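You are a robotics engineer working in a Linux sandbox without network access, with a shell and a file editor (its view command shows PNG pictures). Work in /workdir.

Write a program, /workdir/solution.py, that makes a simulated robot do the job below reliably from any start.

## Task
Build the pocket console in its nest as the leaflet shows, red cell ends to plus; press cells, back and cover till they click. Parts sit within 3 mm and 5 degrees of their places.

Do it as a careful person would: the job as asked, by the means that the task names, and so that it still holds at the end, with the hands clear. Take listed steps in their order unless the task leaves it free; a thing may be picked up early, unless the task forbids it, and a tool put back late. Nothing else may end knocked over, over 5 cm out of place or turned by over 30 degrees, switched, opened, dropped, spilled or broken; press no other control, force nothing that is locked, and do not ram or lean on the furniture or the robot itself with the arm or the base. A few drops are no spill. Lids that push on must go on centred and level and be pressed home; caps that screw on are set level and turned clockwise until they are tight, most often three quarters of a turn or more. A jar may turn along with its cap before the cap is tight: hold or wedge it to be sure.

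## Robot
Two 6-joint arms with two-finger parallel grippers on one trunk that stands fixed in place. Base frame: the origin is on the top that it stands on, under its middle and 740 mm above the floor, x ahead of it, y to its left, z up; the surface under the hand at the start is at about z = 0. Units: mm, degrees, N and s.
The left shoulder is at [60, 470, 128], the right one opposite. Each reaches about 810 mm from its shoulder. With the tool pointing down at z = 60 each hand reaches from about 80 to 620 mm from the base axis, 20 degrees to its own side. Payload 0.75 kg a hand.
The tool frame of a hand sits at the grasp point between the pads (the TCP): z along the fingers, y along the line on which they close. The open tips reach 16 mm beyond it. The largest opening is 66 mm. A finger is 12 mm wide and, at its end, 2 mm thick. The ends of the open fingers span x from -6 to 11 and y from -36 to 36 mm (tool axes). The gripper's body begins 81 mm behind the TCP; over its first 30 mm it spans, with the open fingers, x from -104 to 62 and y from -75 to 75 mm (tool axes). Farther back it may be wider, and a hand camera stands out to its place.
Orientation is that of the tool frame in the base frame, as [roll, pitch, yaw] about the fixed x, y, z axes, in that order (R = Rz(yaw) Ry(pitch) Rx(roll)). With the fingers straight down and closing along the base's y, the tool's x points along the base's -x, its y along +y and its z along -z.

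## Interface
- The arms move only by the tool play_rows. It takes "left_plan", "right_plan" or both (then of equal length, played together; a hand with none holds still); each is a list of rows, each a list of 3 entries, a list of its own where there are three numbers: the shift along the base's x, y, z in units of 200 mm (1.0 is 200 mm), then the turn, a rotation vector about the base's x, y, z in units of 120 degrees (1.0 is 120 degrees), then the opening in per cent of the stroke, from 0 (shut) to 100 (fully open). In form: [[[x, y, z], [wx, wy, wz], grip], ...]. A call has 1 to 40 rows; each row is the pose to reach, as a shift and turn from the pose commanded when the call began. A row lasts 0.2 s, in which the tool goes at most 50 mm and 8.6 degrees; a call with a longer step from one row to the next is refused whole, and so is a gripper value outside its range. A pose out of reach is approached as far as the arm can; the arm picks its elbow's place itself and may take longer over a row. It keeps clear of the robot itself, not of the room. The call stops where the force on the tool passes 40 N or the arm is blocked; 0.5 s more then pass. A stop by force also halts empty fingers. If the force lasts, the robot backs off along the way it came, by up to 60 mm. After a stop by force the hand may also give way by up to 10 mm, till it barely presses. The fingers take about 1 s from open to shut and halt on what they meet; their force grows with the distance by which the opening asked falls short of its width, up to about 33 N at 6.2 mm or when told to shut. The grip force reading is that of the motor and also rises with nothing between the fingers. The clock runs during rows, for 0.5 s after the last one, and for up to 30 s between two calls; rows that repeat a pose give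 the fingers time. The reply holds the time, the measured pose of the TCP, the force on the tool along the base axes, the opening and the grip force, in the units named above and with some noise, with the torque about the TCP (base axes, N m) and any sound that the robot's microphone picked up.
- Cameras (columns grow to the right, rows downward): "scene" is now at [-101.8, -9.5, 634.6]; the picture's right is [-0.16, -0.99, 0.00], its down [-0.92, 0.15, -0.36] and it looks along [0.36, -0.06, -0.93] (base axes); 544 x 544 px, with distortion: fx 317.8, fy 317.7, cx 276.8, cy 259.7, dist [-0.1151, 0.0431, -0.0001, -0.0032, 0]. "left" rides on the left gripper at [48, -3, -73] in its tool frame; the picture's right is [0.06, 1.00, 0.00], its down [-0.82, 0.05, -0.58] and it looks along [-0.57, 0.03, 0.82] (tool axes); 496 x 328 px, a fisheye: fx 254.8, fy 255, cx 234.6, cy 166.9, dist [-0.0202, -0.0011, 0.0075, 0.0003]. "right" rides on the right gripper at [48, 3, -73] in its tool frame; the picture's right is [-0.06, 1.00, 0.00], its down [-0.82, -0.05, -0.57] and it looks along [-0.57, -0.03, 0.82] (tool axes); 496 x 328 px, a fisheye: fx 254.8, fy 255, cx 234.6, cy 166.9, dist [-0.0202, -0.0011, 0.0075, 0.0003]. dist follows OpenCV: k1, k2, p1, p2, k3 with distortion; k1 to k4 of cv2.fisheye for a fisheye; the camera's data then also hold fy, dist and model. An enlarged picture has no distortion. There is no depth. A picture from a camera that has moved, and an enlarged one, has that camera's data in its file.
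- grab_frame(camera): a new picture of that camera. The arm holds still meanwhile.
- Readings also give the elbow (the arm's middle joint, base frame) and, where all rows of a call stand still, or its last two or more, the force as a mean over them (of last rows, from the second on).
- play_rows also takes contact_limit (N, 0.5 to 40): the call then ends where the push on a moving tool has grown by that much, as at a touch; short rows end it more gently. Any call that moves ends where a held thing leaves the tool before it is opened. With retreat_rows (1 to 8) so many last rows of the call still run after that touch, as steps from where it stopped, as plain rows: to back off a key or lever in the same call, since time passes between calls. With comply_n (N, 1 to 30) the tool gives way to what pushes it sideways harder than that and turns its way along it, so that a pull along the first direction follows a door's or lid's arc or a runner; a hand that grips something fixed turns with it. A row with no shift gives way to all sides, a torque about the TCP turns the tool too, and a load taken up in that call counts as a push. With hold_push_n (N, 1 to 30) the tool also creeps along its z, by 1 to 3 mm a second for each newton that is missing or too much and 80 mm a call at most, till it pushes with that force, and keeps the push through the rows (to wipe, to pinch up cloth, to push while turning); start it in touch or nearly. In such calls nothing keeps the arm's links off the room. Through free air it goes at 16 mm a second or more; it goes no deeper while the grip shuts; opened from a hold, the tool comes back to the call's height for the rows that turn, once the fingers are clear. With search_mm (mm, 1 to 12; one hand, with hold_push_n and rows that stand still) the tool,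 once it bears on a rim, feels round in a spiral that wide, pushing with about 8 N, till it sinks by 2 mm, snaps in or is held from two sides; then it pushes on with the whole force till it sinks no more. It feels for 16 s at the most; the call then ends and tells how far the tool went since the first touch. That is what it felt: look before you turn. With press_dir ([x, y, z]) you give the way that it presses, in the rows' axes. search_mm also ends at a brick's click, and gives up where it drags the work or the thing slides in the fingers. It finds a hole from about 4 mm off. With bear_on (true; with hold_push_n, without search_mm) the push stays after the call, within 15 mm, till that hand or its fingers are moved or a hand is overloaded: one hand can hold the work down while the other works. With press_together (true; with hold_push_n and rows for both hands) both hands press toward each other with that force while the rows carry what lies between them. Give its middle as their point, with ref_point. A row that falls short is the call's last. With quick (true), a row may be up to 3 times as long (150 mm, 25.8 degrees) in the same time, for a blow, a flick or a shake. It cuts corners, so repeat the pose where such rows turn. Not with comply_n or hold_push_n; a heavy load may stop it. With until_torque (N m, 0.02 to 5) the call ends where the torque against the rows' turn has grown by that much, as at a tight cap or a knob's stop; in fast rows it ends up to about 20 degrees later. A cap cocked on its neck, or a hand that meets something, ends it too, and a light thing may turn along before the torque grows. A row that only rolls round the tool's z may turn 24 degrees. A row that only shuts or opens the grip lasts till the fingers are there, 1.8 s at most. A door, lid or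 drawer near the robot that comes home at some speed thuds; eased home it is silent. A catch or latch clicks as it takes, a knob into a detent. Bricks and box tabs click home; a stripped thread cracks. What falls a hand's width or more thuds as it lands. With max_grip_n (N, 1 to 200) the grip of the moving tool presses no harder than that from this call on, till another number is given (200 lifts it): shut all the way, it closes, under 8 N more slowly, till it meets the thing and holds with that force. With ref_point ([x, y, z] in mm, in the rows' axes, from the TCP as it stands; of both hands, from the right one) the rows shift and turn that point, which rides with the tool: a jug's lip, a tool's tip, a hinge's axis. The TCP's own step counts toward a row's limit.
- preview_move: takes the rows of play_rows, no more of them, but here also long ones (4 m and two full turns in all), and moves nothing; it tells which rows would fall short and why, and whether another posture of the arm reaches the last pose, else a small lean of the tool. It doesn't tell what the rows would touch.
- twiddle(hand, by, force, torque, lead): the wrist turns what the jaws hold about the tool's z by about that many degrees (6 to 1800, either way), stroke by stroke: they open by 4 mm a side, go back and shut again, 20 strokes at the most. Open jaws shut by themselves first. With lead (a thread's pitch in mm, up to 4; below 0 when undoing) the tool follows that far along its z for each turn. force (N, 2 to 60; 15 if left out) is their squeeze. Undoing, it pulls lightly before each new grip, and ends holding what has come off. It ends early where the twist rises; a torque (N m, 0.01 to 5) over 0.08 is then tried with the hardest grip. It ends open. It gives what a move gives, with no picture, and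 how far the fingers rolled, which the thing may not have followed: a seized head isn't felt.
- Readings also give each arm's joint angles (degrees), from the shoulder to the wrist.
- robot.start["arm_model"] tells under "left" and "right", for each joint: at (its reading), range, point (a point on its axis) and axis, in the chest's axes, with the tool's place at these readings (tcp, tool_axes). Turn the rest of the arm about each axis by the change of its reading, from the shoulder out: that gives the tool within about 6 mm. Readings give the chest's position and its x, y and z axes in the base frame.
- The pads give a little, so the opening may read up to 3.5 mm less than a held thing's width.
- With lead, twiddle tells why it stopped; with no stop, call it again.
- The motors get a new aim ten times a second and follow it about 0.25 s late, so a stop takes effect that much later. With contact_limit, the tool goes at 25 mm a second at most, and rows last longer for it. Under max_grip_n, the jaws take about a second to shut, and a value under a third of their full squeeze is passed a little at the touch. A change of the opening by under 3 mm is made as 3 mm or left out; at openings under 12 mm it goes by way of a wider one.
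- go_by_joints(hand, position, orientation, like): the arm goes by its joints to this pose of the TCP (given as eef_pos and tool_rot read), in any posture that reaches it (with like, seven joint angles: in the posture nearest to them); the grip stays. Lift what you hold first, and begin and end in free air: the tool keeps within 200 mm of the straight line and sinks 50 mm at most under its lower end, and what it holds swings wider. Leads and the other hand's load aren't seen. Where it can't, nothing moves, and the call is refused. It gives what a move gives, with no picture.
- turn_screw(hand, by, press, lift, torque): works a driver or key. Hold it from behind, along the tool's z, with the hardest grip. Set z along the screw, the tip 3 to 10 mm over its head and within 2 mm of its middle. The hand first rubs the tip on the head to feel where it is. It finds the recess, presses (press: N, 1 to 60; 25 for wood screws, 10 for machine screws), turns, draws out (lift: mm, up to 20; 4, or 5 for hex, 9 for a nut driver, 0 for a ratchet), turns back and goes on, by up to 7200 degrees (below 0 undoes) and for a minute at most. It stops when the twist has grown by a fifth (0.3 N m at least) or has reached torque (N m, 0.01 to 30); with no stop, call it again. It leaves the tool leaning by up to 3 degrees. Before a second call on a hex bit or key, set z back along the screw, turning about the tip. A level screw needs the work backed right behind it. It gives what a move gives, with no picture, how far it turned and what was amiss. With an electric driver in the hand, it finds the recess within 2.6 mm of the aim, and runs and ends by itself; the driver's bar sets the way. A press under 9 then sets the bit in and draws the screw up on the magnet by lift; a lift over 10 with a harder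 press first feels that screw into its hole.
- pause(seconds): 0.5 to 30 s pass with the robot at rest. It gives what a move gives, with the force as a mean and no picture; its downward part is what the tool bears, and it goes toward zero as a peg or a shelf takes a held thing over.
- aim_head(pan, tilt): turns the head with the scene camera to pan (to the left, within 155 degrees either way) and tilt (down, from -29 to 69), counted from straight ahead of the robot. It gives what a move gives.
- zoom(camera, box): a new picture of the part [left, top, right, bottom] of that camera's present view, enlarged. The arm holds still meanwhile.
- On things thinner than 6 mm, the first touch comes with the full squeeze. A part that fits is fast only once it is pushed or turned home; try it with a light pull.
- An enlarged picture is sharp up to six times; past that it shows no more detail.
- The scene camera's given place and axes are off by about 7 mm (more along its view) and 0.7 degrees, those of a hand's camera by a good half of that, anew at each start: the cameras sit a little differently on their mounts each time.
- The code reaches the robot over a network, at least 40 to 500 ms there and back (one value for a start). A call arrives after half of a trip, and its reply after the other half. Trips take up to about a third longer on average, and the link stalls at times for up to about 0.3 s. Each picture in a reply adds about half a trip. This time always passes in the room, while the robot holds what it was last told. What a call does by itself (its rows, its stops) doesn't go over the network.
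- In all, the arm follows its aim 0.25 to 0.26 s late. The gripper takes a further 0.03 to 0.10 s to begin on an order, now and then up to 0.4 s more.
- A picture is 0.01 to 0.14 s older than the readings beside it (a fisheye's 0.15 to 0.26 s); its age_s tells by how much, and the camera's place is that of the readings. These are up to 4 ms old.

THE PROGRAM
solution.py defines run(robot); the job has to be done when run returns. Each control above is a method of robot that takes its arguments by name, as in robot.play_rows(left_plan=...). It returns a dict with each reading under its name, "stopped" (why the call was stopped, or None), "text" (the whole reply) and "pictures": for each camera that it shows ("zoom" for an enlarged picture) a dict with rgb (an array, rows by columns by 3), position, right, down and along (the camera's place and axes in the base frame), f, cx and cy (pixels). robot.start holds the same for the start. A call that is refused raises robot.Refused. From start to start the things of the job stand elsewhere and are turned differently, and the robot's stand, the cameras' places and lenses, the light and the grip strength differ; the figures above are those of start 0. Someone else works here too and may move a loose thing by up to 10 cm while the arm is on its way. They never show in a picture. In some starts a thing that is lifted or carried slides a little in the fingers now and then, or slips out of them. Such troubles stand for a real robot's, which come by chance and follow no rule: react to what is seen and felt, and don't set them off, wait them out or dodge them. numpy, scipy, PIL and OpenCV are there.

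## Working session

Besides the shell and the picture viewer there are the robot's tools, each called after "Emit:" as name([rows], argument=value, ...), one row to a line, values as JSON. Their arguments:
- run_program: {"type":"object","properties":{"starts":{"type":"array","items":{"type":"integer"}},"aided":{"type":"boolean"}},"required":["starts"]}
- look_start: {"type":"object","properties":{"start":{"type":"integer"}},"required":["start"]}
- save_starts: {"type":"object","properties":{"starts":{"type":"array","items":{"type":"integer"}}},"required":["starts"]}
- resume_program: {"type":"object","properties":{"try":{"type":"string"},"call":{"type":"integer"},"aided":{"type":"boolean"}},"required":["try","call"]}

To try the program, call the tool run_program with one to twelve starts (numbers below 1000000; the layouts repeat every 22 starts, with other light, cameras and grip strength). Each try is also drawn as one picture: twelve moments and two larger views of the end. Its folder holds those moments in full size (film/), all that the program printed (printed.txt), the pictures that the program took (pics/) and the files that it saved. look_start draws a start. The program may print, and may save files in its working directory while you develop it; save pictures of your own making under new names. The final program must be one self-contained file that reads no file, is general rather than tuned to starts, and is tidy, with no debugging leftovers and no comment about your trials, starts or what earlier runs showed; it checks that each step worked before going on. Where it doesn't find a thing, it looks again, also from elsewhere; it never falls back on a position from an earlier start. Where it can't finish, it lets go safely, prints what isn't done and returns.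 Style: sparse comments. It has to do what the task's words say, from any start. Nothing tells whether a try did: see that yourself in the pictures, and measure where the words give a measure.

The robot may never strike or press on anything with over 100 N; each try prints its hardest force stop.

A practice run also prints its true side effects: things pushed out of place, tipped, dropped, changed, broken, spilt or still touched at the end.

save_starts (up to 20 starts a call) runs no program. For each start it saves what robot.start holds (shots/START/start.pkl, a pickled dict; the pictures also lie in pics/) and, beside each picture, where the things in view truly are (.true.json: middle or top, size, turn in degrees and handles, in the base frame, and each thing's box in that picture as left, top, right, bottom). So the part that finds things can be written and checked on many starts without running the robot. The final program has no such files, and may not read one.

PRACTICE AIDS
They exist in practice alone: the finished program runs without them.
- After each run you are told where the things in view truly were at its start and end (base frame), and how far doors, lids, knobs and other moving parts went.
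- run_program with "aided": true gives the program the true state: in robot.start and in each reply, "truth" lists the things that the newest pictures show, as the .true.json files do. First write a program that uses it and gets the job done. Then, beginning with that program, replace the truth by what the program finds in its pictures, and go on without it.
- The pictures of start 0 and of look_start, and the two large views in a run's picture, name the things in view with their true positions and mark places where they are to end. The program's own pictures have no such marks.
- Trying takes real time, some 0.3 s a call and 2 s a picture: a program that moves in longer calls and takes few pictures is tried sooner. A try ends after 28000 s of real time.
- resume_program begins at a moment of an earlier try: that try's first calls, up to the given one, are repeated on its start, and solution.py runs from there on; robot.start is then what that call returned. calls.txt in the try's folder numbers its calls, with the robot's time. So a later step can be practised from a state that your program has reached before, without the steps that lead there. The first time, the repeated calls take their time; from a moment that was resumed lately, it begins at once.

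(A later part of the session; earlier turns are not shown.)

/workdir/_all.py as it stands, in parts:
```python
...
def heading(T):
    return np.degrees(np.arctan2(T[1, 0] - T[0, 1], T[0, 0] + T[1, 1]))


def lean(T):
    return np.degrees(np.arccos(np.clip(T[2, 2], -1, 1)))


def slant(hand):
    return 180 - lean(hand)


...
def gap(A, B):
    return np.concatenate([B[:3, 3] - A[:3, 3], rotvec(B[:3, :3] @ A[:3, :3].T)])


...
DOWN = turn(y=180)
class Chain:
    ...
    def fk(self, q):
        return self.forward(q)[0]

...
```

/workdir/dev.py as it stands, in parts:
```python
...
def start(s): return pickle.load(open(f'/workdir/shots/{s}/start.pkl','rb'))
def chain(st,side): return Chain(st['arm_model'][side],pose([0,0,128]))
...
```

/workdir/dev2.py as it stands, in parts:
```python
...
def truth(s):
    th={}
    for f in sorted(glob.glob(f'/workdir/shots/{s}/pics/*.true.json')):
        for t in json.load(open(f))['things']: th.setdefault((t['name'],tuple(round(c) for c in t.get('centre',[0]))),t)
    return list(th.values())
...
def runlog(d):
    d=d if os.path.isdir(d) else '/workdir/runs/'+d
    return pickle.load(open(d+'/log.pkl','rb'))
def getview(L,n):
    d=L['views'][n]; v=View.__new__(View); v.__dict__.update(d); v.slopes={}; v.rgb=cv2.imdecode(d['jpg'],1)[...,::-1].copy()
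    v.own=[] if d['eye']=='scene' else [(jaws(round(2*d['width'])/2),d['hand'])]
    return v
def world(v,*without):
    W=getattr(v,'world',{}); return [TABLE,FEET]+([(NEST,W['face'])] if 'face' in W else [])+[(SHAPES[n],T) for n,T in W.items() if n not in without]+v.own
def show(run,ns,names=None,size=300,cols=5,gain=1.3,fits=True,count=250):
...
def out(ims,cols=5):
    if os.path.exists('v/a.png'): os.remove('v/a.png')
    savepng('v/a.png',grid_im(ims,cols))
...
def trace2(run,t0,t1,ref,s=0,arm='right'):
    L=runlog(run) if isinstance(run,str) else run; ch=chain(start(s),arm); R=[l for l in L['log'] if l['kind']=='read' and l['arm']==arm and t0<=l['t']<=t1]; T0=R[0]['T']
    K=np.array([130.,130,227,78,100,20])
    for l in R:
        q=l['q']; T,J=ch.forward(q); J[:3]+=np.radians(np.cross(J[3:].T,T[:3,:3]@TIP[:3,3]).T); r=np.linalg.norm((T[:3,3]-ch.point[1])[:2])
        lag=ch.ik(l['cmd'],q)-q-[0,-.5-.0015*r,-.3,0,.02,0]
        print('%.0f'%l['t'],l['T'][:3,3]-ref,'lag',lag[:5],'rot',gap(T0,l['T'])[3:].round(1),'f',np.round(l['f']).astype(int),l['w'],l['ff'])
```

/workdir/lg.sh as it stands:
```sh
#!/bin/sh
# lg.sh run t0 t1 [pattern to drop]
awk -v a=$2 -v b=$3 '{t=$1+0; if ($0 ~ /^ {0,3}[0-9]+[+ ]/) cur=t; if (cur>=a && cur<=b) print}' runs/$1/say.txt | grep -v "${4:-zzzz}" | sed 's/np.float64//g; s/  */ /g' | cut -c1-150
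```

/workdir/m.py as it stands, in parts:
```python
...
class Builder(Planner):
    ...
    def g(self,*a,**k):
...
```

```bash
cd /workdir && cat > t.py <<'E'
from dev2 import *
L=runlog('019_start8')
trace2(L,766,785,[93.9,-232.5,14.9],8); print()
trace2(L,1282,1300,[140.5,-325.5,13.2],8); print()
trace2(L,1452,1470,[196.9,-328.6,13.4],8); print()
E
python t.py; grep -n "" runs/019_start8/calls.txt | sed -n '20,50p' | cut -c1-160
```

```text
769 [ 0.36  0.01 13.72] lag [ 0.1   0.56  0.14 -0.04 -0.27] rot [0. 0. 0.] f [-1 -4  0] 15.6 0.1
770 [-0.26 -1.11  8.84] lag [ 0.21  1.    0.37  0.03 -0.44] rot [ 0.5 -0.1 -0. ] f [2 2 6] 15.6 0.0
771 [-0.12  0.36  6.65] lag [ 0.11  1.05  0.36  0.   -0.27] rot [ 0.7 -0.1 -0. ] f [0 1 7] 15.6 0.2
773 [0.26 0.21 4.85] lag [-0.06  1.08  0.15  0.02 -0.29] rot [ 0.5 -0.1 -0. ] f [-1 -1  6] 15.6 0.1
774 [ 0.04 -0.43  2.53] lag [ 0.26  0.94 -0.08 -0.04 -0.43] rot [ 0.   0.1 -0. ] f [ 0 -8  4] 15.6 0.0
775 [-0.11 -0.04  0.23] lag [ 0.21  0.98 -0.39 -0.03 -0.26] rot [-0.1  0.1 -0. ] f [-1 -9  2] 15.6 0.1
777 [-0.11  0.46  0.43] lag [ 0.07  0.59 -0.15 -0.04 -0.11] rot [-0.1  0.1 -0. ] f [-1 -7  0] 15.6 0.0
779 [-0.11  1.09  0.73] lag [ 0.06  0.59 -0.07 -0.05 -0.09] rot [ 0.   0.1 -0. ] f [ 0 -8  0] 7.2 27.9
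781 [-0.84  3.28  5.03] lag [ 0.1   0.38 -0.32 -0.01 -0.03] rot [-0.4  0.1  0. ] f [ 0 -7 -4] 7.2 26.9
782 [-2.75  3.09  6.01] lag [ 0.2  -0.07 -0.18 -0.1  -0.13] rot [-0.8  0.2  0. ] f [ 1 -4 -6] 7.2 27.0
783 [-2.75  3.39  6.21] lag [ 0.15 -0.23  0.16 -0.1  -0.31] rot [-0.8  0.2  0. ] f [ 1  1 -3] 7.2 27.3
785 [-3.09  3.88 24.28] lag [ 0.01 -0.32 -0.1  -0.17  0.15] rot [-0.4  0.3 -0.1] f [ 0  6 -4] 7.2 27.4

1284 [ 0.32  0.54 13.92] lag [-0.11  0.51  0.25  0.09 -0.33] rot [0. 0. 0.] f [ 2 -1  2] 22.4 0.1
1285 [0.01 0.08 9.66] lag [-0.35  0.98  0.52  0.27 -0.44] rot [ 0.5 -0.4  0.1] f [0 0 7] 22.4 0.2
1286 [0.2  0.42 6.24] lag [-0.28  0.91 -0.12  0.2  -0.09] rot [ 0.2 -0.2  0.1] f [-4 -5  5] 22.4 0.1
1288 [0.2  0.25 4.46] lag [-0.26  0.79  0.46  0.27 -0.2 ] rot [ 0.5 -0.3  0. ] f [-1  0  8] 22.4 0.1
1289 [-0.26 -0.27  2.33] lag [-0.18  0.88 -0.08  0.16 -0.24] rot [ 0.1 -0.   0.4] f [-4 -3  2] 22.4 0.1
1290 [0.61 0.09 0.52] lag [-0.03  0.94 -0.32  0.12 -0.2 ] rot [0.  0.1 0.6] f [-7 -8  1] 22.4 0.2
1292 [0.11 0.01 0.22] lag [ 0.24  0.21  0.44  0.14 -0.24] rot [0.  0.1 0.7] f [5 6 1] 22.4 0.2
1293 [ 0.01 -0.19  0.22] lag [ 0.07  0.43  0.03  0.13 -0.05] rot [0.  0.1 0.7] f [ 0  3 -1] 22.4 0.0
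1295 [ 0.08 -0.2   0.22] lag [ 0.11  0.42  0.04  0.11 -0.04] rot [0.  0.1 0.4] f [3 2 0] 14.0 7.7
1297 [-1.35  1.94  3.2 ] lag [ 0.02  0.02 -0.32  0.08  0.27] rot [-0.4  0.3  0.4] f [ 0 -4 -8] 14.0 8.2
1298 [-2.65  1.4   5.48] lag [-0.09 -0.37 -0.45  0.11  0.26] rot [-0.8  0.5  0.3] f [  2   1 -11] 14.0 8.5
1300 [-2.13  2.05  6.2 ] lag [-0.12 -0.37  0.09  0.12 -0.06] rot [-0.6  0.4  0.3] f [ 3  8 -4] 14.0 7.8

1454 [ 0.36  0.82 13.7 ] lag [-0.03  0.49  0.22 -0.08 -0.18] rot [0. 0. 0.] f [0 3 3] 35.2 0.1
1456 [-0.09 -0.37  9.13] lag [-0.03  1.1   0.39  0.01 -0.3 ] rot [ 0.5 -0.5  0. ] f [-1  1  7] 32.4 0.0
1457 [-0.27 -0.28  6.52] lag [ 0.25  1.17 -0.01 -0.02 -0.2 ] rot [ 0.3 -0.3  0.1] f [-2 -4  4] 32.4 0.1
1458 [0.38 0.23 4.32] lag [ 0.21  1.05 -0.08  0.02 -0.14] rot [ 0.2 -0.2  0.1] f [-3 -2  5] 32.4 0.0
1460 [ 0.11 -0.26  2.54] lag [ 0.35  1.02  0.33  0.02 -0.17] rot [ 0.5 -0.5  0.1] f [1 0 8] 32.4 0.1
1461 [0.25 0.16 0.14] lag [ 0.35  1.02  0.03  0.05 -0.  ] rot [ 0.4 -0.4  0.1] f [-1 -3  6] 32.4 0.0
1462 [0.25 0.27 0.04] lag [ 0.17  0.94 -0.18  0.04  0.29] rot [ 0.4 -0.4  0.1] f [-3 -4  3] 32.4 0.2
1464 [ 0.11  0.42 -0.07] lag [ 0.13  0.74 -0.03  0.01  0.12] rot [ 0.2 -0.2  0.1] f [-8 -7  3] 23.6 9.3
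1466 [0.25 0.69 3.19] lag [ 0.11  0.35 -0.37 -0.08  0.17] rot [-0.2  0.3  0.1] f [-3 -5 -6] 23.6 9.0
1468 [0.63 1.54 6.08] lag [ 0.13 -0.17 -0.16 -0.02 -0.  ] rot [-0.6  0.6  0.1] f [-1 -2 -8] 23.6 9.4
1469 [0.75 1.87 6.29] lag [-0.03 -0.27  0.11  0.04 -0.09] rot [-0.6  0.5  0.1] f [ 2  2 -3] 23.6 9.2

20:20 25.8 s zoom
21:21 28.3 s play_rows
22:22 28.7 s preview_move
23:23 31.3 s play_rows
24:24 31.7 s grab_frame
25:25 33.0 s preview_move
26:26 38.3 s play_rows
27:27 38.7 s grab_frame
28:28 39.7 s preview_move
29:29 43.5 s play_rows
30:30 43.9 s grab_frame
31:31 45.1 s preview_move
32:32 49.6 s play_rows
33:33 50.0 s grab_frame
34:34 50.7 s preview_move
35:35 54.5 s play_rows
36:36 54.9 s grab_frame
37:37 55.5 s zoom
38:38 56.2 s preview_move
39:39 59.7 s play_rows
40:40 60.1 s grab_frame
41:41 60.8 s zoom
42:42 61.5 s preview_move
43:43 69.8 s play_rows
44:44 70.2 s grab_frame
45:45 70.9 s zoom
46:46 74.2 s preview_move
47:47 74.6 s preview_move
48:48 79.3 s play_rows
49:49 79.8 s grab_frame
50:50 80.4 s zoom
```

```bash
cd /workdir && cat > t.py <<'E'
from dev2 import *
for r,s in (('019_start8',8),('019_start13',13)):
    L=runlog(r); R=[l for l in L['log'] if l['kind']=='read']; st=start(s); ch=chain(st,'right'); k=0
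    last=None
    for n,d in L['views'].items():
        if d['eye']!='right': continue
        l=[l for l in R if l['t']<=d['t'] and l['arm']=='right'][-1]
        A,B=ch.fk(l['q']),ch.fk(d['q']); g=gap(A,B)
        if last is None or np.abs(g-last).max()>0.5:
            print(r,n,'yaw %.0f slant %.0f'%(heading(A@DOWN),slant(A)),g,'tool axes',g[:3]@A[:3,:3],g[3:]@A[:3,:3]); k+=1
            last=g
        if k>14: break
E
python t.py; ls runs/019_start8/pics | head; cat runs/019_start8/pics/*right*.json | head -c 1200
```

```text
019_start8 11 yaw -0 slant 2 [-0.28  0.01 -0.05 -0.02 -0.11  0.03] tool axes [0.28 0.01 0.05] [ 0.02 -0.11 -0.03]
019_start8 15 yaw 90 slant 21 [-2.01  0.28  0.22  0.01  0.03 -0.02] tool axes [-0.33  2.01 -0.03] [-0.02 -0.01  0.03]
019_start8 16 yaw 90 slant 7 [-2.19  1.15 -0.17  0.02  0.09 -0.06] tool axes [-1.16  2.19  0.13] [-0.1  -0.03  0.05]
019_start8 17 yaw -0 slant 9 [-0.23  0.11  0.43 -0.   -0.04  0.01] tool axes [ 0.16  0.09 -0.47] [ 0.   -0.04 -0.01]
019_start8 18 yaw -1 slant 7 [ 0.19  0.08 -0.16  0.05 -0.04 -0.05] tool axes [-0.21  0.09  0.13] [-0.06 -0.04  0.04]
019_start8 20 yaw -2 slant 30 [-1.04  0.34  0.92 -0.01 -0.07  0.07] tool axes [ 0.46  0.26 -1.33] [-0.03 -0.08 -0.06]
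019_start8 22 yaw 120 slant 33 [-2.13 -0.26  0.7  -0.05 -0.06  0.1 ] tool axes [-1.07  1.99 -0.12] [-0.03  0.07 -0.1 ]
019_start8 26 yaw 140 slant 19 [-2.76 -0.43  0.32 -0.08 -0.07  0.06] tool axes [-1.85  2.1   0.31] [-0.04  0.1  -0.05]
019_start8 28 yaw 92 slant 19 [-1.9   0.49  0.54 -0.08 -0.03 -0.  ] tool axes [-0.69  1.9  -0.25] [ 0.03  0.08 -0.  ]
019_start8 30 yaw 86 slant 20 [-2.49  0.59  0.81  0.02  0.    0.02] tool axes [-0.66  2.56 -0.48] [-0.01 -0.02 -0.02]
019_start8 32 yaw 90 slant 19 [-1.98  0.37  0.69 -0.08 -0.01 -0.03] tool axes [-0.54  2.01 -0.43] [0.02 0.08 0.03]
019_start8 40 yaw 90 slant 11 [-2.11  1.23 -0.07 -0.02 -0.06 -0.03] tool axes [-1.22  2.11 -0.08] [0.05 0.01 0.04]
019_start8 42 yaw 89 slant 19 [-1.81  0.51  0.45  0.02 -0.04  0.01] tool axes [-0.59  1.83 -0.21] [ 0.04 -0.02 -0.02]
019_start8 44 yaw 179 slant 21 [-2.33 -0.81  0.36 -0.12 -0.04  0.06] tool axes [-2.29  0.85  0.51] [-0.13  0.04 -0.01]
019_start8 48 yaw 97 slant 18 [-2.29  0.86  0.53  0.09  0.19 -0.2 ] tool axes [-1.21  2.19 -0.09] [-0.11 -0.12  0.24]
019_start13 11 yaw -0 slant 2 [ 0.03  0.26 -0.43  0.02  0.02  0.05] tool axes [-0.01  0.25  0.44] [-0.02  0.03 -0.05]
019_start13 15 yaw 89 slant 21 [ 0.47 -1.34 -0.99 -0.14  0.02  0.04] tool axes [ 1.6  -0.48  0.45] [-0.03  0.14 -0.03]
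019_start13 16 yaw 89 slant 6 [ 0.91 -1.41 -0.25 -0.08  0.07  0.04] tool axes [ 1.37 -0.93  0.39] [-0.07  0.08 -0.05]
019_start13 17 yaw -1 slant 11 [-0.1   0.28 -0.44  0.05 -0.01  0.06] tool axes [0.18 0.29 0.41] [-0.06 -0.01 -0.05]
019_start13 18 yaw -1 slant 5 [ 0.45  0.79 -0.45  0.01 -0.01  0.04] tool axes [-0.47  0.8   0.4 ] [-0.   -0.01 -0.04]
019_start13 20 yaw -1 slant 31 [ 0.48  0.53 -1.15 -0.   -0.02  0.06] tool axes [0.18 0.54 1.23] [-0.03 -0.02 -0.05]
019_start13 22 yaw 120 slant 30 [ 1.74 -1.63 -1.12 -0.07 -0.02  0.03] tool axes [ 2.53 -0.71 -0.17] [-0.03  0.07 -0.01]
019_start13 24 yaw 60 slant 33 [ 0.5  -1.19 -0.83 -0.13 -0.09  0.09] tool axes [ 0.96 -1.2  -0.01] [ 0.1   0.11 -0.1 ]
019_start13 28 yaw 89 slant 13 [ 1.09 -1.42 -0.39 -0.12  0.02  0.08] tool axes [ 1.29 -1.12  0.67] [ 0.    0.12 -0.08]
019_start13 29 yaw -0 slant 5 [ 0.45  0.35 -0.22  0.02 -0.02  0.1 ] tool axes [-0.46  0.36  0.18] [-0.01 -0.03 -0.1 ]
019_start13 31 yaw -1 slant 31 [ 0.    0.48 -1.2  -0.06 -0.    0.03] tool axes [0.62 0.48 1.03] [ 0.04 -0.   -0.05]
019_start13 33 yaw 120 slant 30 [ 1.55 -1.38 -1.06 -0.12 -0.05  0.02] tool axes [ 2.23 -0.67 -0.07] [-0.03  0.13 -0.01]
019_start13 35 yaw 83 slant 20 [ 0.44 -1.3  -0.98 -0.09 -0.01  0.05] tool axes [ 1.5  -0.59  0.51] [ 0.    0.08 -0.06]
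019_start13 40 yaw -1 slant 5 [ 0.33  0.07 -0.21  0.03  0.02 -0.  ] tool axes [-0.35  0.08  0.18] [-0.03  0.02  0.  ]
019_start13 42 yaw -1 slant 31 [ 0.02  0.25 -1.1  -0.01 -0.    0.09] tool axes [0.55 0.25 0.96] [-0.04 -0.   -0.08]
000_left.json
000_left.png
000_right.json
000_right.png
000_scene.json
000_scene.png
002_scene.json
002_scene.png
003_scene.json
003_scene.png
{"position": [254.3, -285.9, 380.9], "right": [0.0573, 0.9983, -0.0062], "down": [0.8199, -0.0436, 0.571], "along": [0.5697, -0.0378, -0.821], "f": 254.8, "cx": 234.6, "cy": 166.9, "fy": 255.0, "dist": [-0.0202, -0.0011, 0.0075, 0.0003], "model": "fisheye", "age_s": 0.194}{"position": [69.3, -266.0, 205.9], "right": [0.0631, 0.998, -0.0035], "down": [0.8116, -0.0493, 0.582], "along": [0.5807, -0.0396, -0.8132], "f": 254.8, "cx": 234.6, "cy": 166.9, "fy": 255.0, "dist": [-0.0202, -0.0011, 0.0075, 0.0003], "model": "fisheye", "age_s": 0.198}{"position": [134.4, -391.0, 146.4], "right": [-0.9972, 0.0513, 0.0553], "down": [0.0745, 0.5564, 0.8276], "along": [0.0117, 0.8293, -0.5586], "f": 254.8, "cx": 234.6, "cy": 166.9, "fy": 255.0, "dist": [-0.0202, -0.0011, 0.0075, 0.0003], "model": "fisheye", "age_s": 0.208}{"position": [168.3, -83.3, 174.5], "right": [-0.9973, 0.0658, 0.0345], "down": [0.0742, 0.8735, 0.4813], "along": [0.0016, 0.4825, -0.8759], "f": 254.8, "cx": 234.6, "cy": 166.9, "fy": 255.0, "dist": [-0.0202, -0.0011, 0.0075, 0.0003], "model": "fisheye", "age_s": 0.188}{"position": [87.7, -32.8, 143.1], "right": [0.0672, 0.997, -0.0383], "down": [0.7209, -0.0219, 0.6928], "alon
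```

```bash
cd /workdir && grep -l "grab\|zoom" runs/00*/printed.txt | head; grep -h -A12 "grab_frame\|GRAB\|ZOOM" runs/00[1-4]*/printed.txt | cut -c1-260 | head -40; grep -n "grab_frame\|def zoom" -A8 mock.py | head -50
```

```text
106:    def grab_frame(s,camera): return {'pictures':{camera:s.render(camera)}}
107:    def zoom(s,camera,box): json.dumps(box); return {'pictures':{'zoom':s.render(camera,box)}}
108-r=Robot()
109-if len(sys.argv)>3: MOCK=r; exec(open('/workdir/'+sys.argv[3]).read()); sys.exit()
110-t0=time.time(); G={'MOCK':r}; exec(compile(open(path).read(),path,'exec'),G)
111-try: G['run'](r)
112-finally:
113-    print('sim',round(r.t),'real',round(time.time()-t0))
114-    for p in r.parts:
115-        goal=(r.pose[p.base] if p.base in r.pose else p.base.T)@p.seat; d=gap(goal,p.like(r.pose[p],goal))
```

```bash
cd /workdir && cat > t.py <<'E'
from dev2 import *
for r,s,arm in (('019_start8',8,'right'),('019_start13',13,'right'),('019_start5',5,'left'),('019_start7',7,'left'),('018_start0',0,'right'),('018_start4',4,'right'),('018_start7',7,'right')):
    L=runlog(r); R=[l for l in L['log'] if l['kind']=='read' and l['arm']==arm]; st=start(s); ch=chain(st,arm); M=[];Y=[];G=[]
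    for n,d in L['views'].items():
        if d['eye']!=arm: continue
        l=[l for l in R if l['t']<=d['t']][-1]
        A,B=ch.fk(l['q']),ch.fk(d['q']); g=gap(A,B); M.append(np.c_[np.eye(3),A[:3,:3]]); Y.append(g[:3]); G.append(g[3:])
    M=np.array(M);Y=np.array(Y); x=np.linalg.lstsq(M.reshape(-1,6),Y.ravel(),rcond=None)[0]; res=Y-M@x
    print(r,len(Y),'base',x[:3],'tool',x[3:],'rms',Y.std(0),'->',res.std(0),'max',np.abs(res).max(0),'rot',np.std(G,0))
E
python t.py
```

```text
019_start8 198 base [-1.53 -0.47 -1.06] tool [-1.43  0.53 -1.17] rms [0.84 0.64 0.39] -> [0.19 0.18 0.21] max [0.68 0.58 1.08] rot [0.05 0.05 0.05]
019_start13 144 base [ 1.44 -0.16 -0.95] tool [ 1.21  0.53 -0.51] rms [0.36 0.64 0.32] -> [0.18 0.16 0.16] max [0.43 0.51 0.5 ] rot [0.05 0.04 0.04]
019_start5 57 base [-0.57 -1.6   0.3 ] tool [-0.75  1.53  0.34] rms [0.43 1.11 0.25] -> [0.16 0.14 0.16] max [0.41 0.4  0.47] rot [0.07 0.03 0.03]
019_start7 71 base [-1.14  0.42  0.28] tool [-1.1  -0.58  0.37] rms [0.76 0.54 0.23] -> [0.14 0.17 0.13] max [0.31 0.51 0.3 ] rot [0.04 0.03 0.03]
018_start0 157 base [-1.12  0.34 -0.94] tool [-1.31 -0.41 -1.11] rms [0.72 0.69 0.38] -> [0.18 0.22 0.17] max [0.73 0.97 0.53] rot [0.05 0.05 0.05]
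018_start4 209 base [-1.11 -0.53 -0.91] tool [-1.19  0.53 -0.59] rms [0.85 0.56 0.31] -> [0.17 0.2  0.17] max [0.56 0.74 0.43] rot [0.06 0.08 0.05]
018_start7 245 base [-0.71  0.94 -0.83] tool [-0.38 -0.91 -0.84] rms [0.45 0.61 0.15] -> [0.18 0.2  0.15] max [0.51 1.22 0.6 ] rot [0.05 0.05 0.03]
```

```bash
cd /workdir && ./lg.sh 019_start7 0 3000 "obs\|align\|creep" | cut -c1-140 | head -120
```

```text
start 7 /workdir/runs/019_start7
 9+29 #13 calibrate left [8] -> None
 37+0 #13 choose_grasp left back [0] -> (grip57.8/10 <0.0 0.0 8.0 l180> 66)
 37+6 #15 pick left back [1] -> !! the back is not where it was
 0+43 #15 attempt back [11] -> !! the back is not where it was
 43+2 #15 recover left [1] -> None
 45+13 #21 study back [218.78 190.84 12.65] [3] -> True
 45+13 #21 locate back [3] -> None
 58+0 #21 choose_grasp left back [0] -> !! there is no way to take hold of the back
 58+0 #21 pick left back [0] -> !! there is no way to take hold of the back
 45+13 #21 attempt back [3] -> !! there is no way to take hold of the back
 58+3 #21 recover left [1] -> None
 62+0 #21 choose_grasp left back [0] -> !! there is no way to take hold of the back
 62+0 #21 pick left back [0] -> !! there is no way to take hold of the back
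 62+0 #21 attempt back [0] -> !! there is no way to take hold of the back
 62+2 #21 recover left [1] -> None
 WALL 55 cpu 8
 0+63 #21 fit_in back [17] -> !! there is no way to take hold of the back
GAVE UP back there is no way to take hold of the back
 63+0 #21 choose_grasp left cover [0] -> (grip46.4/5.7 <0.0 0.0 4.4 l180> 54)
 72+5 #23 guide <89.9 276.6 16.4 l179> [5] -> -0.52 [-0.12 -0.77 0.52] [ 0.2 -0. -0.2]
 in hand #24 True [0.87, 0.87] [ 0.95 -0.03 0.24 0.22 0.86 -0.34] at [ 1.72 -0.03 0.51] hold z 0.27 w 45.9
 78+4 #24 guide <89.9 278.7 20.6 l179> [4] -> -1.58 [ 0.36 0.57 -1.58] [-0.9 -0.2 0.1]
 63+21 #24 pick left cover [14] -> None
 in hand #25 True [0.76, 0.8] [ 0.13 -0.03 0.03 -0.05 -0.47 -0.02] at [ 1.85 -0.06 0.54] hold z 0.27 w 45.9
 in hand #28 True [0.75, 0.75] [ 0.09 0.01 -0.08 0.17 0.16 -0.02] at [ 1.93 -0.05 0.46] hold z 0.27 w 45.9
 in hand #31 True [0.76, 0.77] [-0.01 0.04 0.04 -0.12 -0.19 -0.01] at [ 1.93 -0. 0.5 ] hold z 0.27 w 45.9
 103+7 #31 guide <223.4 169.7 21.9 l179> [7] -> 2.17 [-0.58 0.86 -2.17] [ 1.1 0.3 -0.2]
 110+4 #31 guide <223.4 169.7 28.1 l179> [4] -> 0.04 [ 0.08 -0.2 0.04] [ 0.2 -0.2 -0.1]
 in hand #34 True [0.78, 0.78] [ 0.11 0.05 -0.71 1.06 0.28 0.05] at [ 2.04 0.05 -0.21] hold z -0.8 w 45.9
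 118+9 #34 guide <223.7 168.8 21.5 l178> [9] -> 1.95 [-1.4 0.77 -1.95] [ 0.6 -0.6 -0.3]
 127+3 #34 guide <223.7 168.8 27.7 l178> [3] -> -0.40 [ 0.21 0.26 -0.4 ] [-0.5 -1.3 -0.1]
 in hand #37 True [0.79, 0.74, 0.74] [ 0.26 -0.18 -1.2 0.53 0.58 0.03] at [ 2.31 -0.13 -1.41] hold z -2.03 w 45.9
 138+9 #37 guide <225.0 167.3 20.4 l178> [9] -> 2.61 [-0.92 1.38 -2.61] [1.9 1.5 0.4]
 147+6 #37 let_go left back [5] -> None
 84+69 #37 seat left <0.0 0.0 13.1 l0> [58] -> None
 153+4 #41 sits left cover [2] -> False
 SITS cover False [-0.81 -0.55 3.24 -0.84 0.04 1.6 ] [0.86, 0.77]
 63+94 #41 attempt cover [74] -> False
 157+5 #45 sits left cover [2] -> False
 SITS cover False [-0.9 -0.66 2.98 -1.12 -0.05 1.5 ] [0.86, 0.79]
 163+0 #45 choose_grasp left cover [0] -> (grip46.4/5.7 <0.0 0.0 4.4 l180> 54)
 168+5 #47 guide <224.3 169.0 25.4 l178> [5] -> -0.42 [-0.41 -0.34 0.42] [ 0.2 0.1 -0.1]
 in hand #48 True [0.74, 0.72, 0.72] [ 0.07 -0.04 0.44 0.12 1.49 0.02] at [-0.16 -0.04 0.92] hold z 0.48 w 45.9
 175+3 #48 guide <222.7 168.7 30.1 l178> [3] -> 0.19 [0.51 0.38 0.19] [-0.9 -0.5 0.2]
 163+17 #48 pick left cover [13] -> None
 in hand #49 True [0.7, 0.7, 0.63, 0.63] [ 0.35 0.2 -0.36 0.24 0.21 0.09] at [0.2 0.16 0.56] hold z 0.48 w 45.9
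 in hand #52 True [0.71, 0.71, 0.69, 0.69] [ 0.08 -0.22 0.12 -0.82 -0.68 -0.41] at [ 0.28 -0.06 0.68] hold z 0.48 w 45.9
 in hand #55 True [0.83, 0.85] [ 0.31 -0.12 -0.07 0.63 -0.52 0.31] at [ 0.58 -0.18 0.61] hold z 0.48 w 45.9
 202+11 #55 guide <223.4 171.3 22.2 l180> [11] -> 0.81 [-1.42 1.09 -0.81] [ 0.9 -0.1 0.2]
 214+6 #55 let_go left back [5] -> None
 180+40 #55 seat left <0.0 0.0 13.1 l0> [35] -> None
 219+5 #59 sits left cover [2] -> False
 SITS cover False [-2.49 0.59 2.34 -1.48 -0.09 1.12] [0.39, 0.86]
 157+67 #59 attempt cover [52] -> False
 224+5 #63 sits left cover [2] -> False
 SITS cover False [-2.64 0.58 2.38 -1.47 -0. 1.15] [0.87, 0.87]
 229+0 #63 choose_grasp left cover [0] -> (grip46.4/5.7 <0.0 0.0 4.4 l180> 54)
 238+5 #65 guide <220.8 171.6 24.8 l180> [5] -> -0.36 [-0.2 -0.24 0.36] [-0.3 -0. 0.1]
 in hand #66 True [0.72, 0.72, 0.65, 0.65] [ 0.73 -0.19 -0.02 -0.05 0.53 -0.11] at [ 0.36 -0.19 0.42] hold z 0.44 w 45.9
 245+4 #66 guide <219.1 171.3 29.2 l179> [4] -> -0.51 [-0.27 -0.09 -0.51] [-0.9 -0.5 0.1]
 229+22 #66 pick left cover [18] -> None
 in hand #67 True [0.77, 0.77] [ 0.04 -0.17 1.38 -1.04 -3.39 -0.84] at [ 0.4 -0.36 1.79] hold z 1.79 w 45.9
 in hand #70 True [0.88, 0.8] [-0.35 0.33 -0.44 1.08 2.43 0.83] at [ 0.04 -0.03 1.35] hold z 1.79 w 45.9
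 in hand #73 True [0.82, 0.84] [-0.03 0.18 0.25 -0.12 -0.58 0.02] at [0.01 0.15 1.6 ] hold z 1.79 w 45.9
 264+10 #73 guide <217.7 172.5 23.1 l178> [10] -> 0.66 [-0.77 1.26 -0.66] [ 0.7 0.4 -0. ]
 274+7 #73 let_go left back [6] -> None
 251+30 #73 seat left <0.0 0.0 13.1 l0> [26] -> None
 281+4 #77 sits left cover [2] -> False
 SITS cover False [-1.56 -0.02 2.84 -0.7 1.07 -0.08] [0.85, 0.84]
 224+62 #77 attempt cover [48] -> False
 WALL 274 cpu 14
 63+223#77 fit_in cover [174] -> !! the cover does not stay in its seat
GAVE UP cover the cover does not stay in its seat
```

View /workdir/runs/019_start7/film.png

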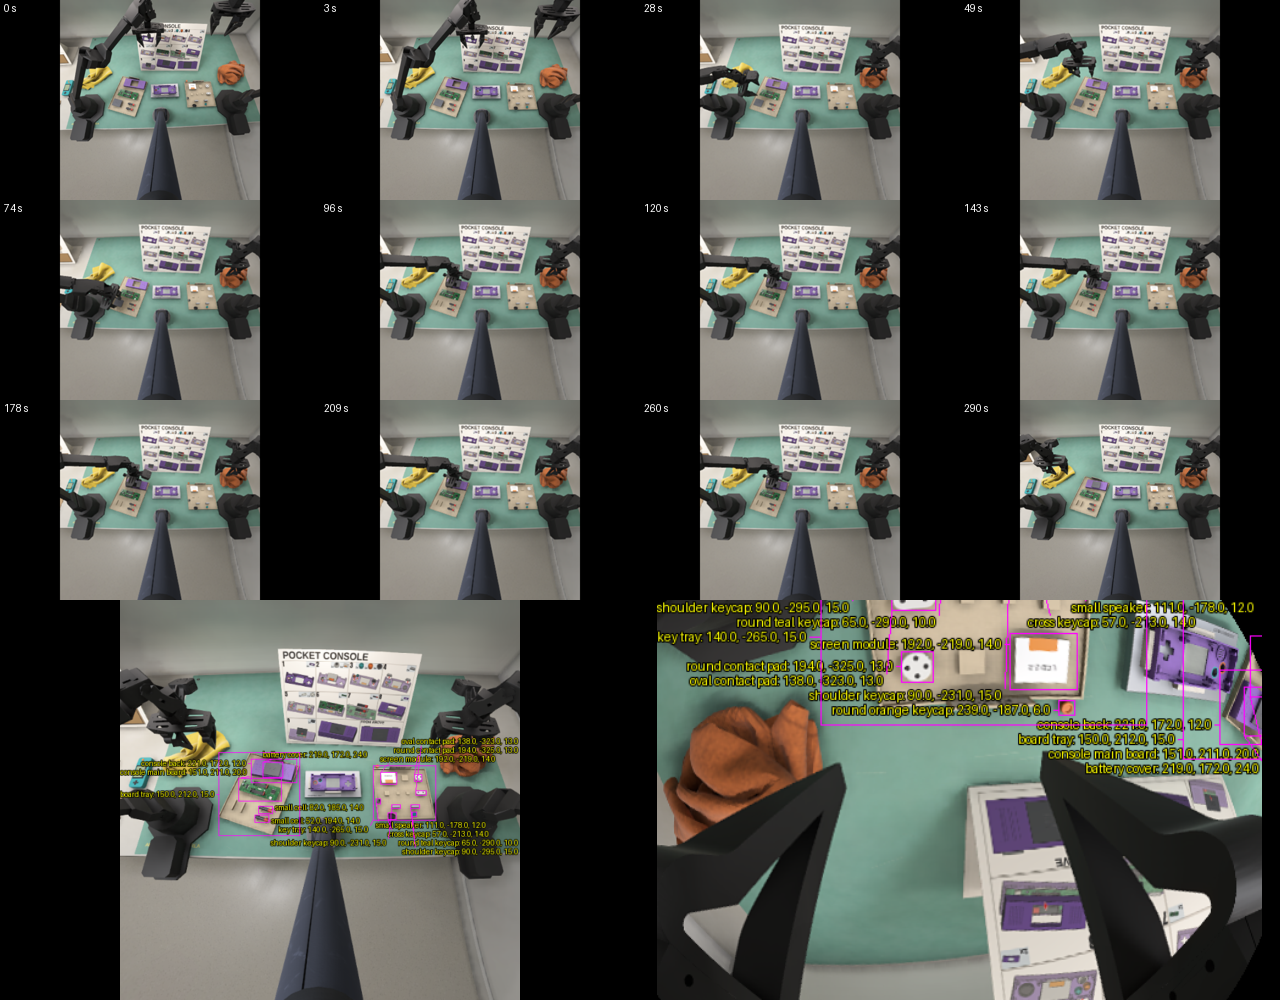

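```bash
cd /workdir && cat > t.py <<'E'
from dev2 import *
L=runlog('019_start7')
out(show(L,[15,17,19,21,39,41,75,77,37],size=480,gain=1.5),3)
print([t for t in truth(7) if t['name'] in('console back','board tray')])
for l in L['log']:
    if l['kind']=='fit' and l['name']=='back' and l['t']<60: print(l['views'],'%.2f'%l['score'],'%.1f -> %.1f'%(heading(l['T0']),heading(l['T'])),'lean %.1f'%lean(l['T']),l['T'][:3,3])
print(getview(L,21).world['board tray'])
E
python t.py
```

```text
[{'name': 'console back', 'centre': [227.0, 172.0, 12.0], 'size': [144.0, 58.0, 17.0], 'yaw': 78.0, 'tilt': 0, 'foot_top_z': [4.0, 21.0], 'box': [277, -73, 421, 37]}]
[15] 0.18 -16.5 -> -17.6 lean 0.2 [218.28 188.44   4.34]
[15] 0.20 -22.5 -> -21.9 lean 0.5 [223.81 183.33   4.35]
[17, 19, 21] 0.89 165.0 -> 168.4 lean 0.1 [223.83 172.54   4.21]
[17, 19, 21] 0.68 0.0 -> 107.3 lean 179.8 [223.8  172.49  21.02]
[17, 19, 21] 0.34 75.0 -> 79.3 lean 1.6 [227.18 168.17   3.9 ]
[17, 19, 21] 0.20 15.0 -> 7.0 lean 4.3 [222.57 172.96   3.67]
[17, 19, 21] 0.29 72.9 -> 61.9 lean 90.2 [218.25 175.32  10.4 ]
[17, 19, 21] 0.23 154.3 -> 154.6 lean 86.2 [231.34 164.06  13.76]
[17, 19, 21] 0.23 38.6 -> 35.3 lean 95.7 [213.89 179.93   8.87]
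[17, 19, 21] 0.21 0.0 -> -166.8 lean 176.6 [223.9  174.43  19.53]
[[  0.96   0.28   0.   146.04]
 [ -0.28   0.96   0.   211.84]
 [  0.     0.     1.     0.67]
 [  0.     0.     0.     1.  ]]
```

View /workdir/v/a.png

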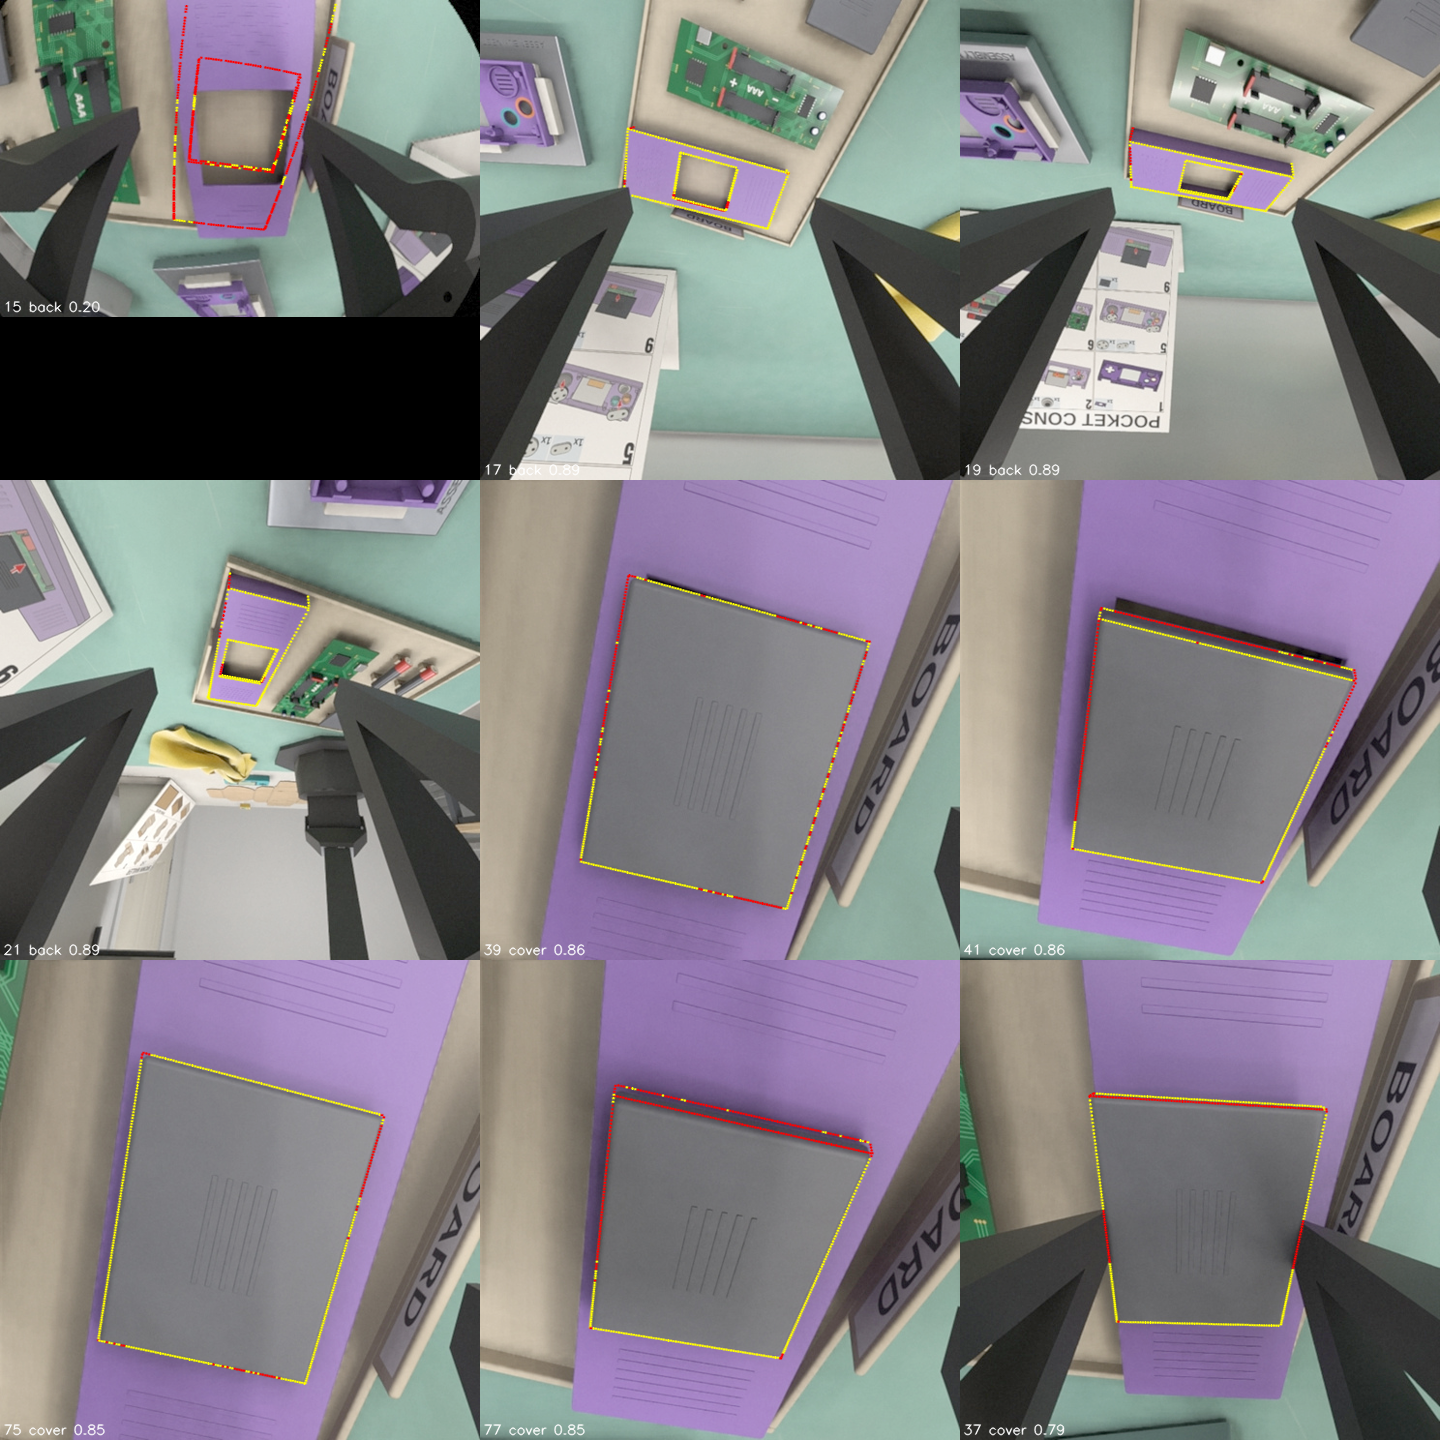

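```bash
cd /workdir && ./lg.sh 019_start5 30 135 "align" | cut -c1-140 | head -60; cat > t.py <<'E'
from dev2 import *
L=runlog('019_start5')
ns=[n for n,d in L['views'].items() if 17<=n<=28]
out(show(L,ns,size=360,gain=1.5),4)
E
python t.py
```

```text
 30 #12 obs left face 0.86 388 [-1.06 -2.32 -0.31 -0.13 -0.43 0.22] [-0.04 0.36 0.27]
 35 #13 obs left face 0.86 294 [-0.86 1.1 0.7 0.2 -0.34 0.07] [ 0.22 -0.2 -0.18]
 35+0 #13 choose_grasp left board [0] -> (grip48/0.8 <0.0 0.0 -1.0 l180> 56)
 40 #14 obs left board tray 1.0 202 [ 0.7 -0.32 0.74 0.01 -0.14 0.04] [-0.12 -0.15 -0.44]
 42+3 #15 creep <164.7 196.0 19.6 l180> [3] -> None [ 0.13 0.41 -0.32] [ 0.1 0.1 -0.2]
 44+6 #15 guide <164.7 196.0 13.6 l180> [6] -> -0.01 [ 0.42 -0.48 0.01] [ 0. 0.2 -0.2]
 in hand #16 True [0.93, 0.93] [ 2.3 -0.15 0.07 0.31 -0.02 0.07] at [ 1.91 -0.14 -6.3 ] hold z -6.37 w 47.1
 52+3 #16 guide <165.2 194.0 18.5 l180> [3] -> -0.31 [-0.14 1.5 -0.31] [-0.2 -0.1 -0.1]
 35+22 #16 pick left board [16] -> None
 in hand #17 True [0.93, 0.93] [ 0.01 -0.01 0.02 -0.25 0.02 -0.07] at [ 1.92 -0.14 -6.28] hold z -6.37 w 47.1
 60 #18 obs left face 0.75 260 [ 0.21 -0.14 -0.22 -0.01 -0.07 -0.02] [-0.15 -0.02 -0.09]
 62 #19 obs left face 0.85 235 [ 0.03 -0.2 0.11 0.14 -0.18 -0.02] [-0.14 0.06 -0.2 ]
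 in hand #20 True [0.92, 0.92] [-0.04 -0.02 -0.01 -0.05 0.02 0. ] at [ 1.88 -0.16 -6.29] hold z -6.37 w 47.1
 64+2 #20 creep <176.5 -34.4 39.0 l180> [2] -> None [-0.15 0.18 0.22] [-0.3 0. -0. ]
 in hand #21 True [0.91, 0.92] [ 0. -0. -0.11 0.24 0.12 0.06] at [ 1.88 -0.16 -6.4 ] hold z -6.37 w 47.1
 66+8 #21 creep <176.6 -34.4 37.9 l180> [8] -> None [-0.11 -0.21 -0.18] [-0.7 -0.3 0.1]
 74+10 #21 guide <176.6 -34.4 30.7 l180> [10] -> 0.59 [ 0.43 -0.79 -0.59] [-0.3 -0.2 0.1]
 86+3 #21 creep <176.3 -33.6 38.1 l180> [3] -> None [-0.04 0.97 1.31] [-0.4 -0.2 -0.1]
 84+6 #21 let_go left face [5] -> None
 56+34 #21 seat left <0.0 0.0 32.0 l0> [28] -> None
 93 #22 obs left face 0.81 179 [ 0.37 -1.04 -0.65 0.19 0.12 0.19] [-0.29 0.62 0.39]
 96 #24 obs left face 0.86 160 [-0.62 -0.11 -0.24 0.25 -0.1 -0.01] [0.2 0.49 0.52]
 91+6 #25 sits left board [2] -> False
 SITS board False [ 0.99 -0.66 1.75 0.13 0.19 0.04] [0.9, 0.91]
 109 #29 obs right key tray 0.86 248 [-5.95 -5.2 -0.1 -1.31 1.14 0.33] [-0.05 -0.15 0. ]
 114 #30 obs right key tray 0.89 272 [-0.88 -0.46 -0.25 -0.29 -0.2 -0.31] [ 0.11 -0.11 -0.03]
 118 #31 obs right face 0.83 151 [-1.31 1.19 -0.7 -0.23 -1.25 0.03] [ 0.05 -0.3 0.14]
 123 #32 obs right face 0.85 105 [ 1.51 -0.7 0.6 -0.66 0.66 -0.66] [-0.27 -0.07 0.02]
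 101+22 #32 calibrate right [6] -> None
 126 #33 obs right face 0.86 128 [ 0.16 0.11 -0.59 -0.09 0.07 0.1 ] [-0.18 -0.09 0.42]
 130 #35 obs right face 0.81 103 [ 0.01 -0.1 0.31 -0.31 0.03 0.07] [-0.12 0.03 0.11]
 123+6 #36 sits right board [2] -> False
 SITS board False [ 1.04 -0.33 1.32 -0.14 -1.07 0.1 ] [0.8, 0.79]
 130+0 #36 choose_grasp right board [0] -> (grip48/0.8 <0.0 0.0 -1.0 l180> 52)
 130+25 #38 pick right board [17] -> !! the board was not gripped
 96+59 #38 attempt board [26] -> !! the board was not gripped
```

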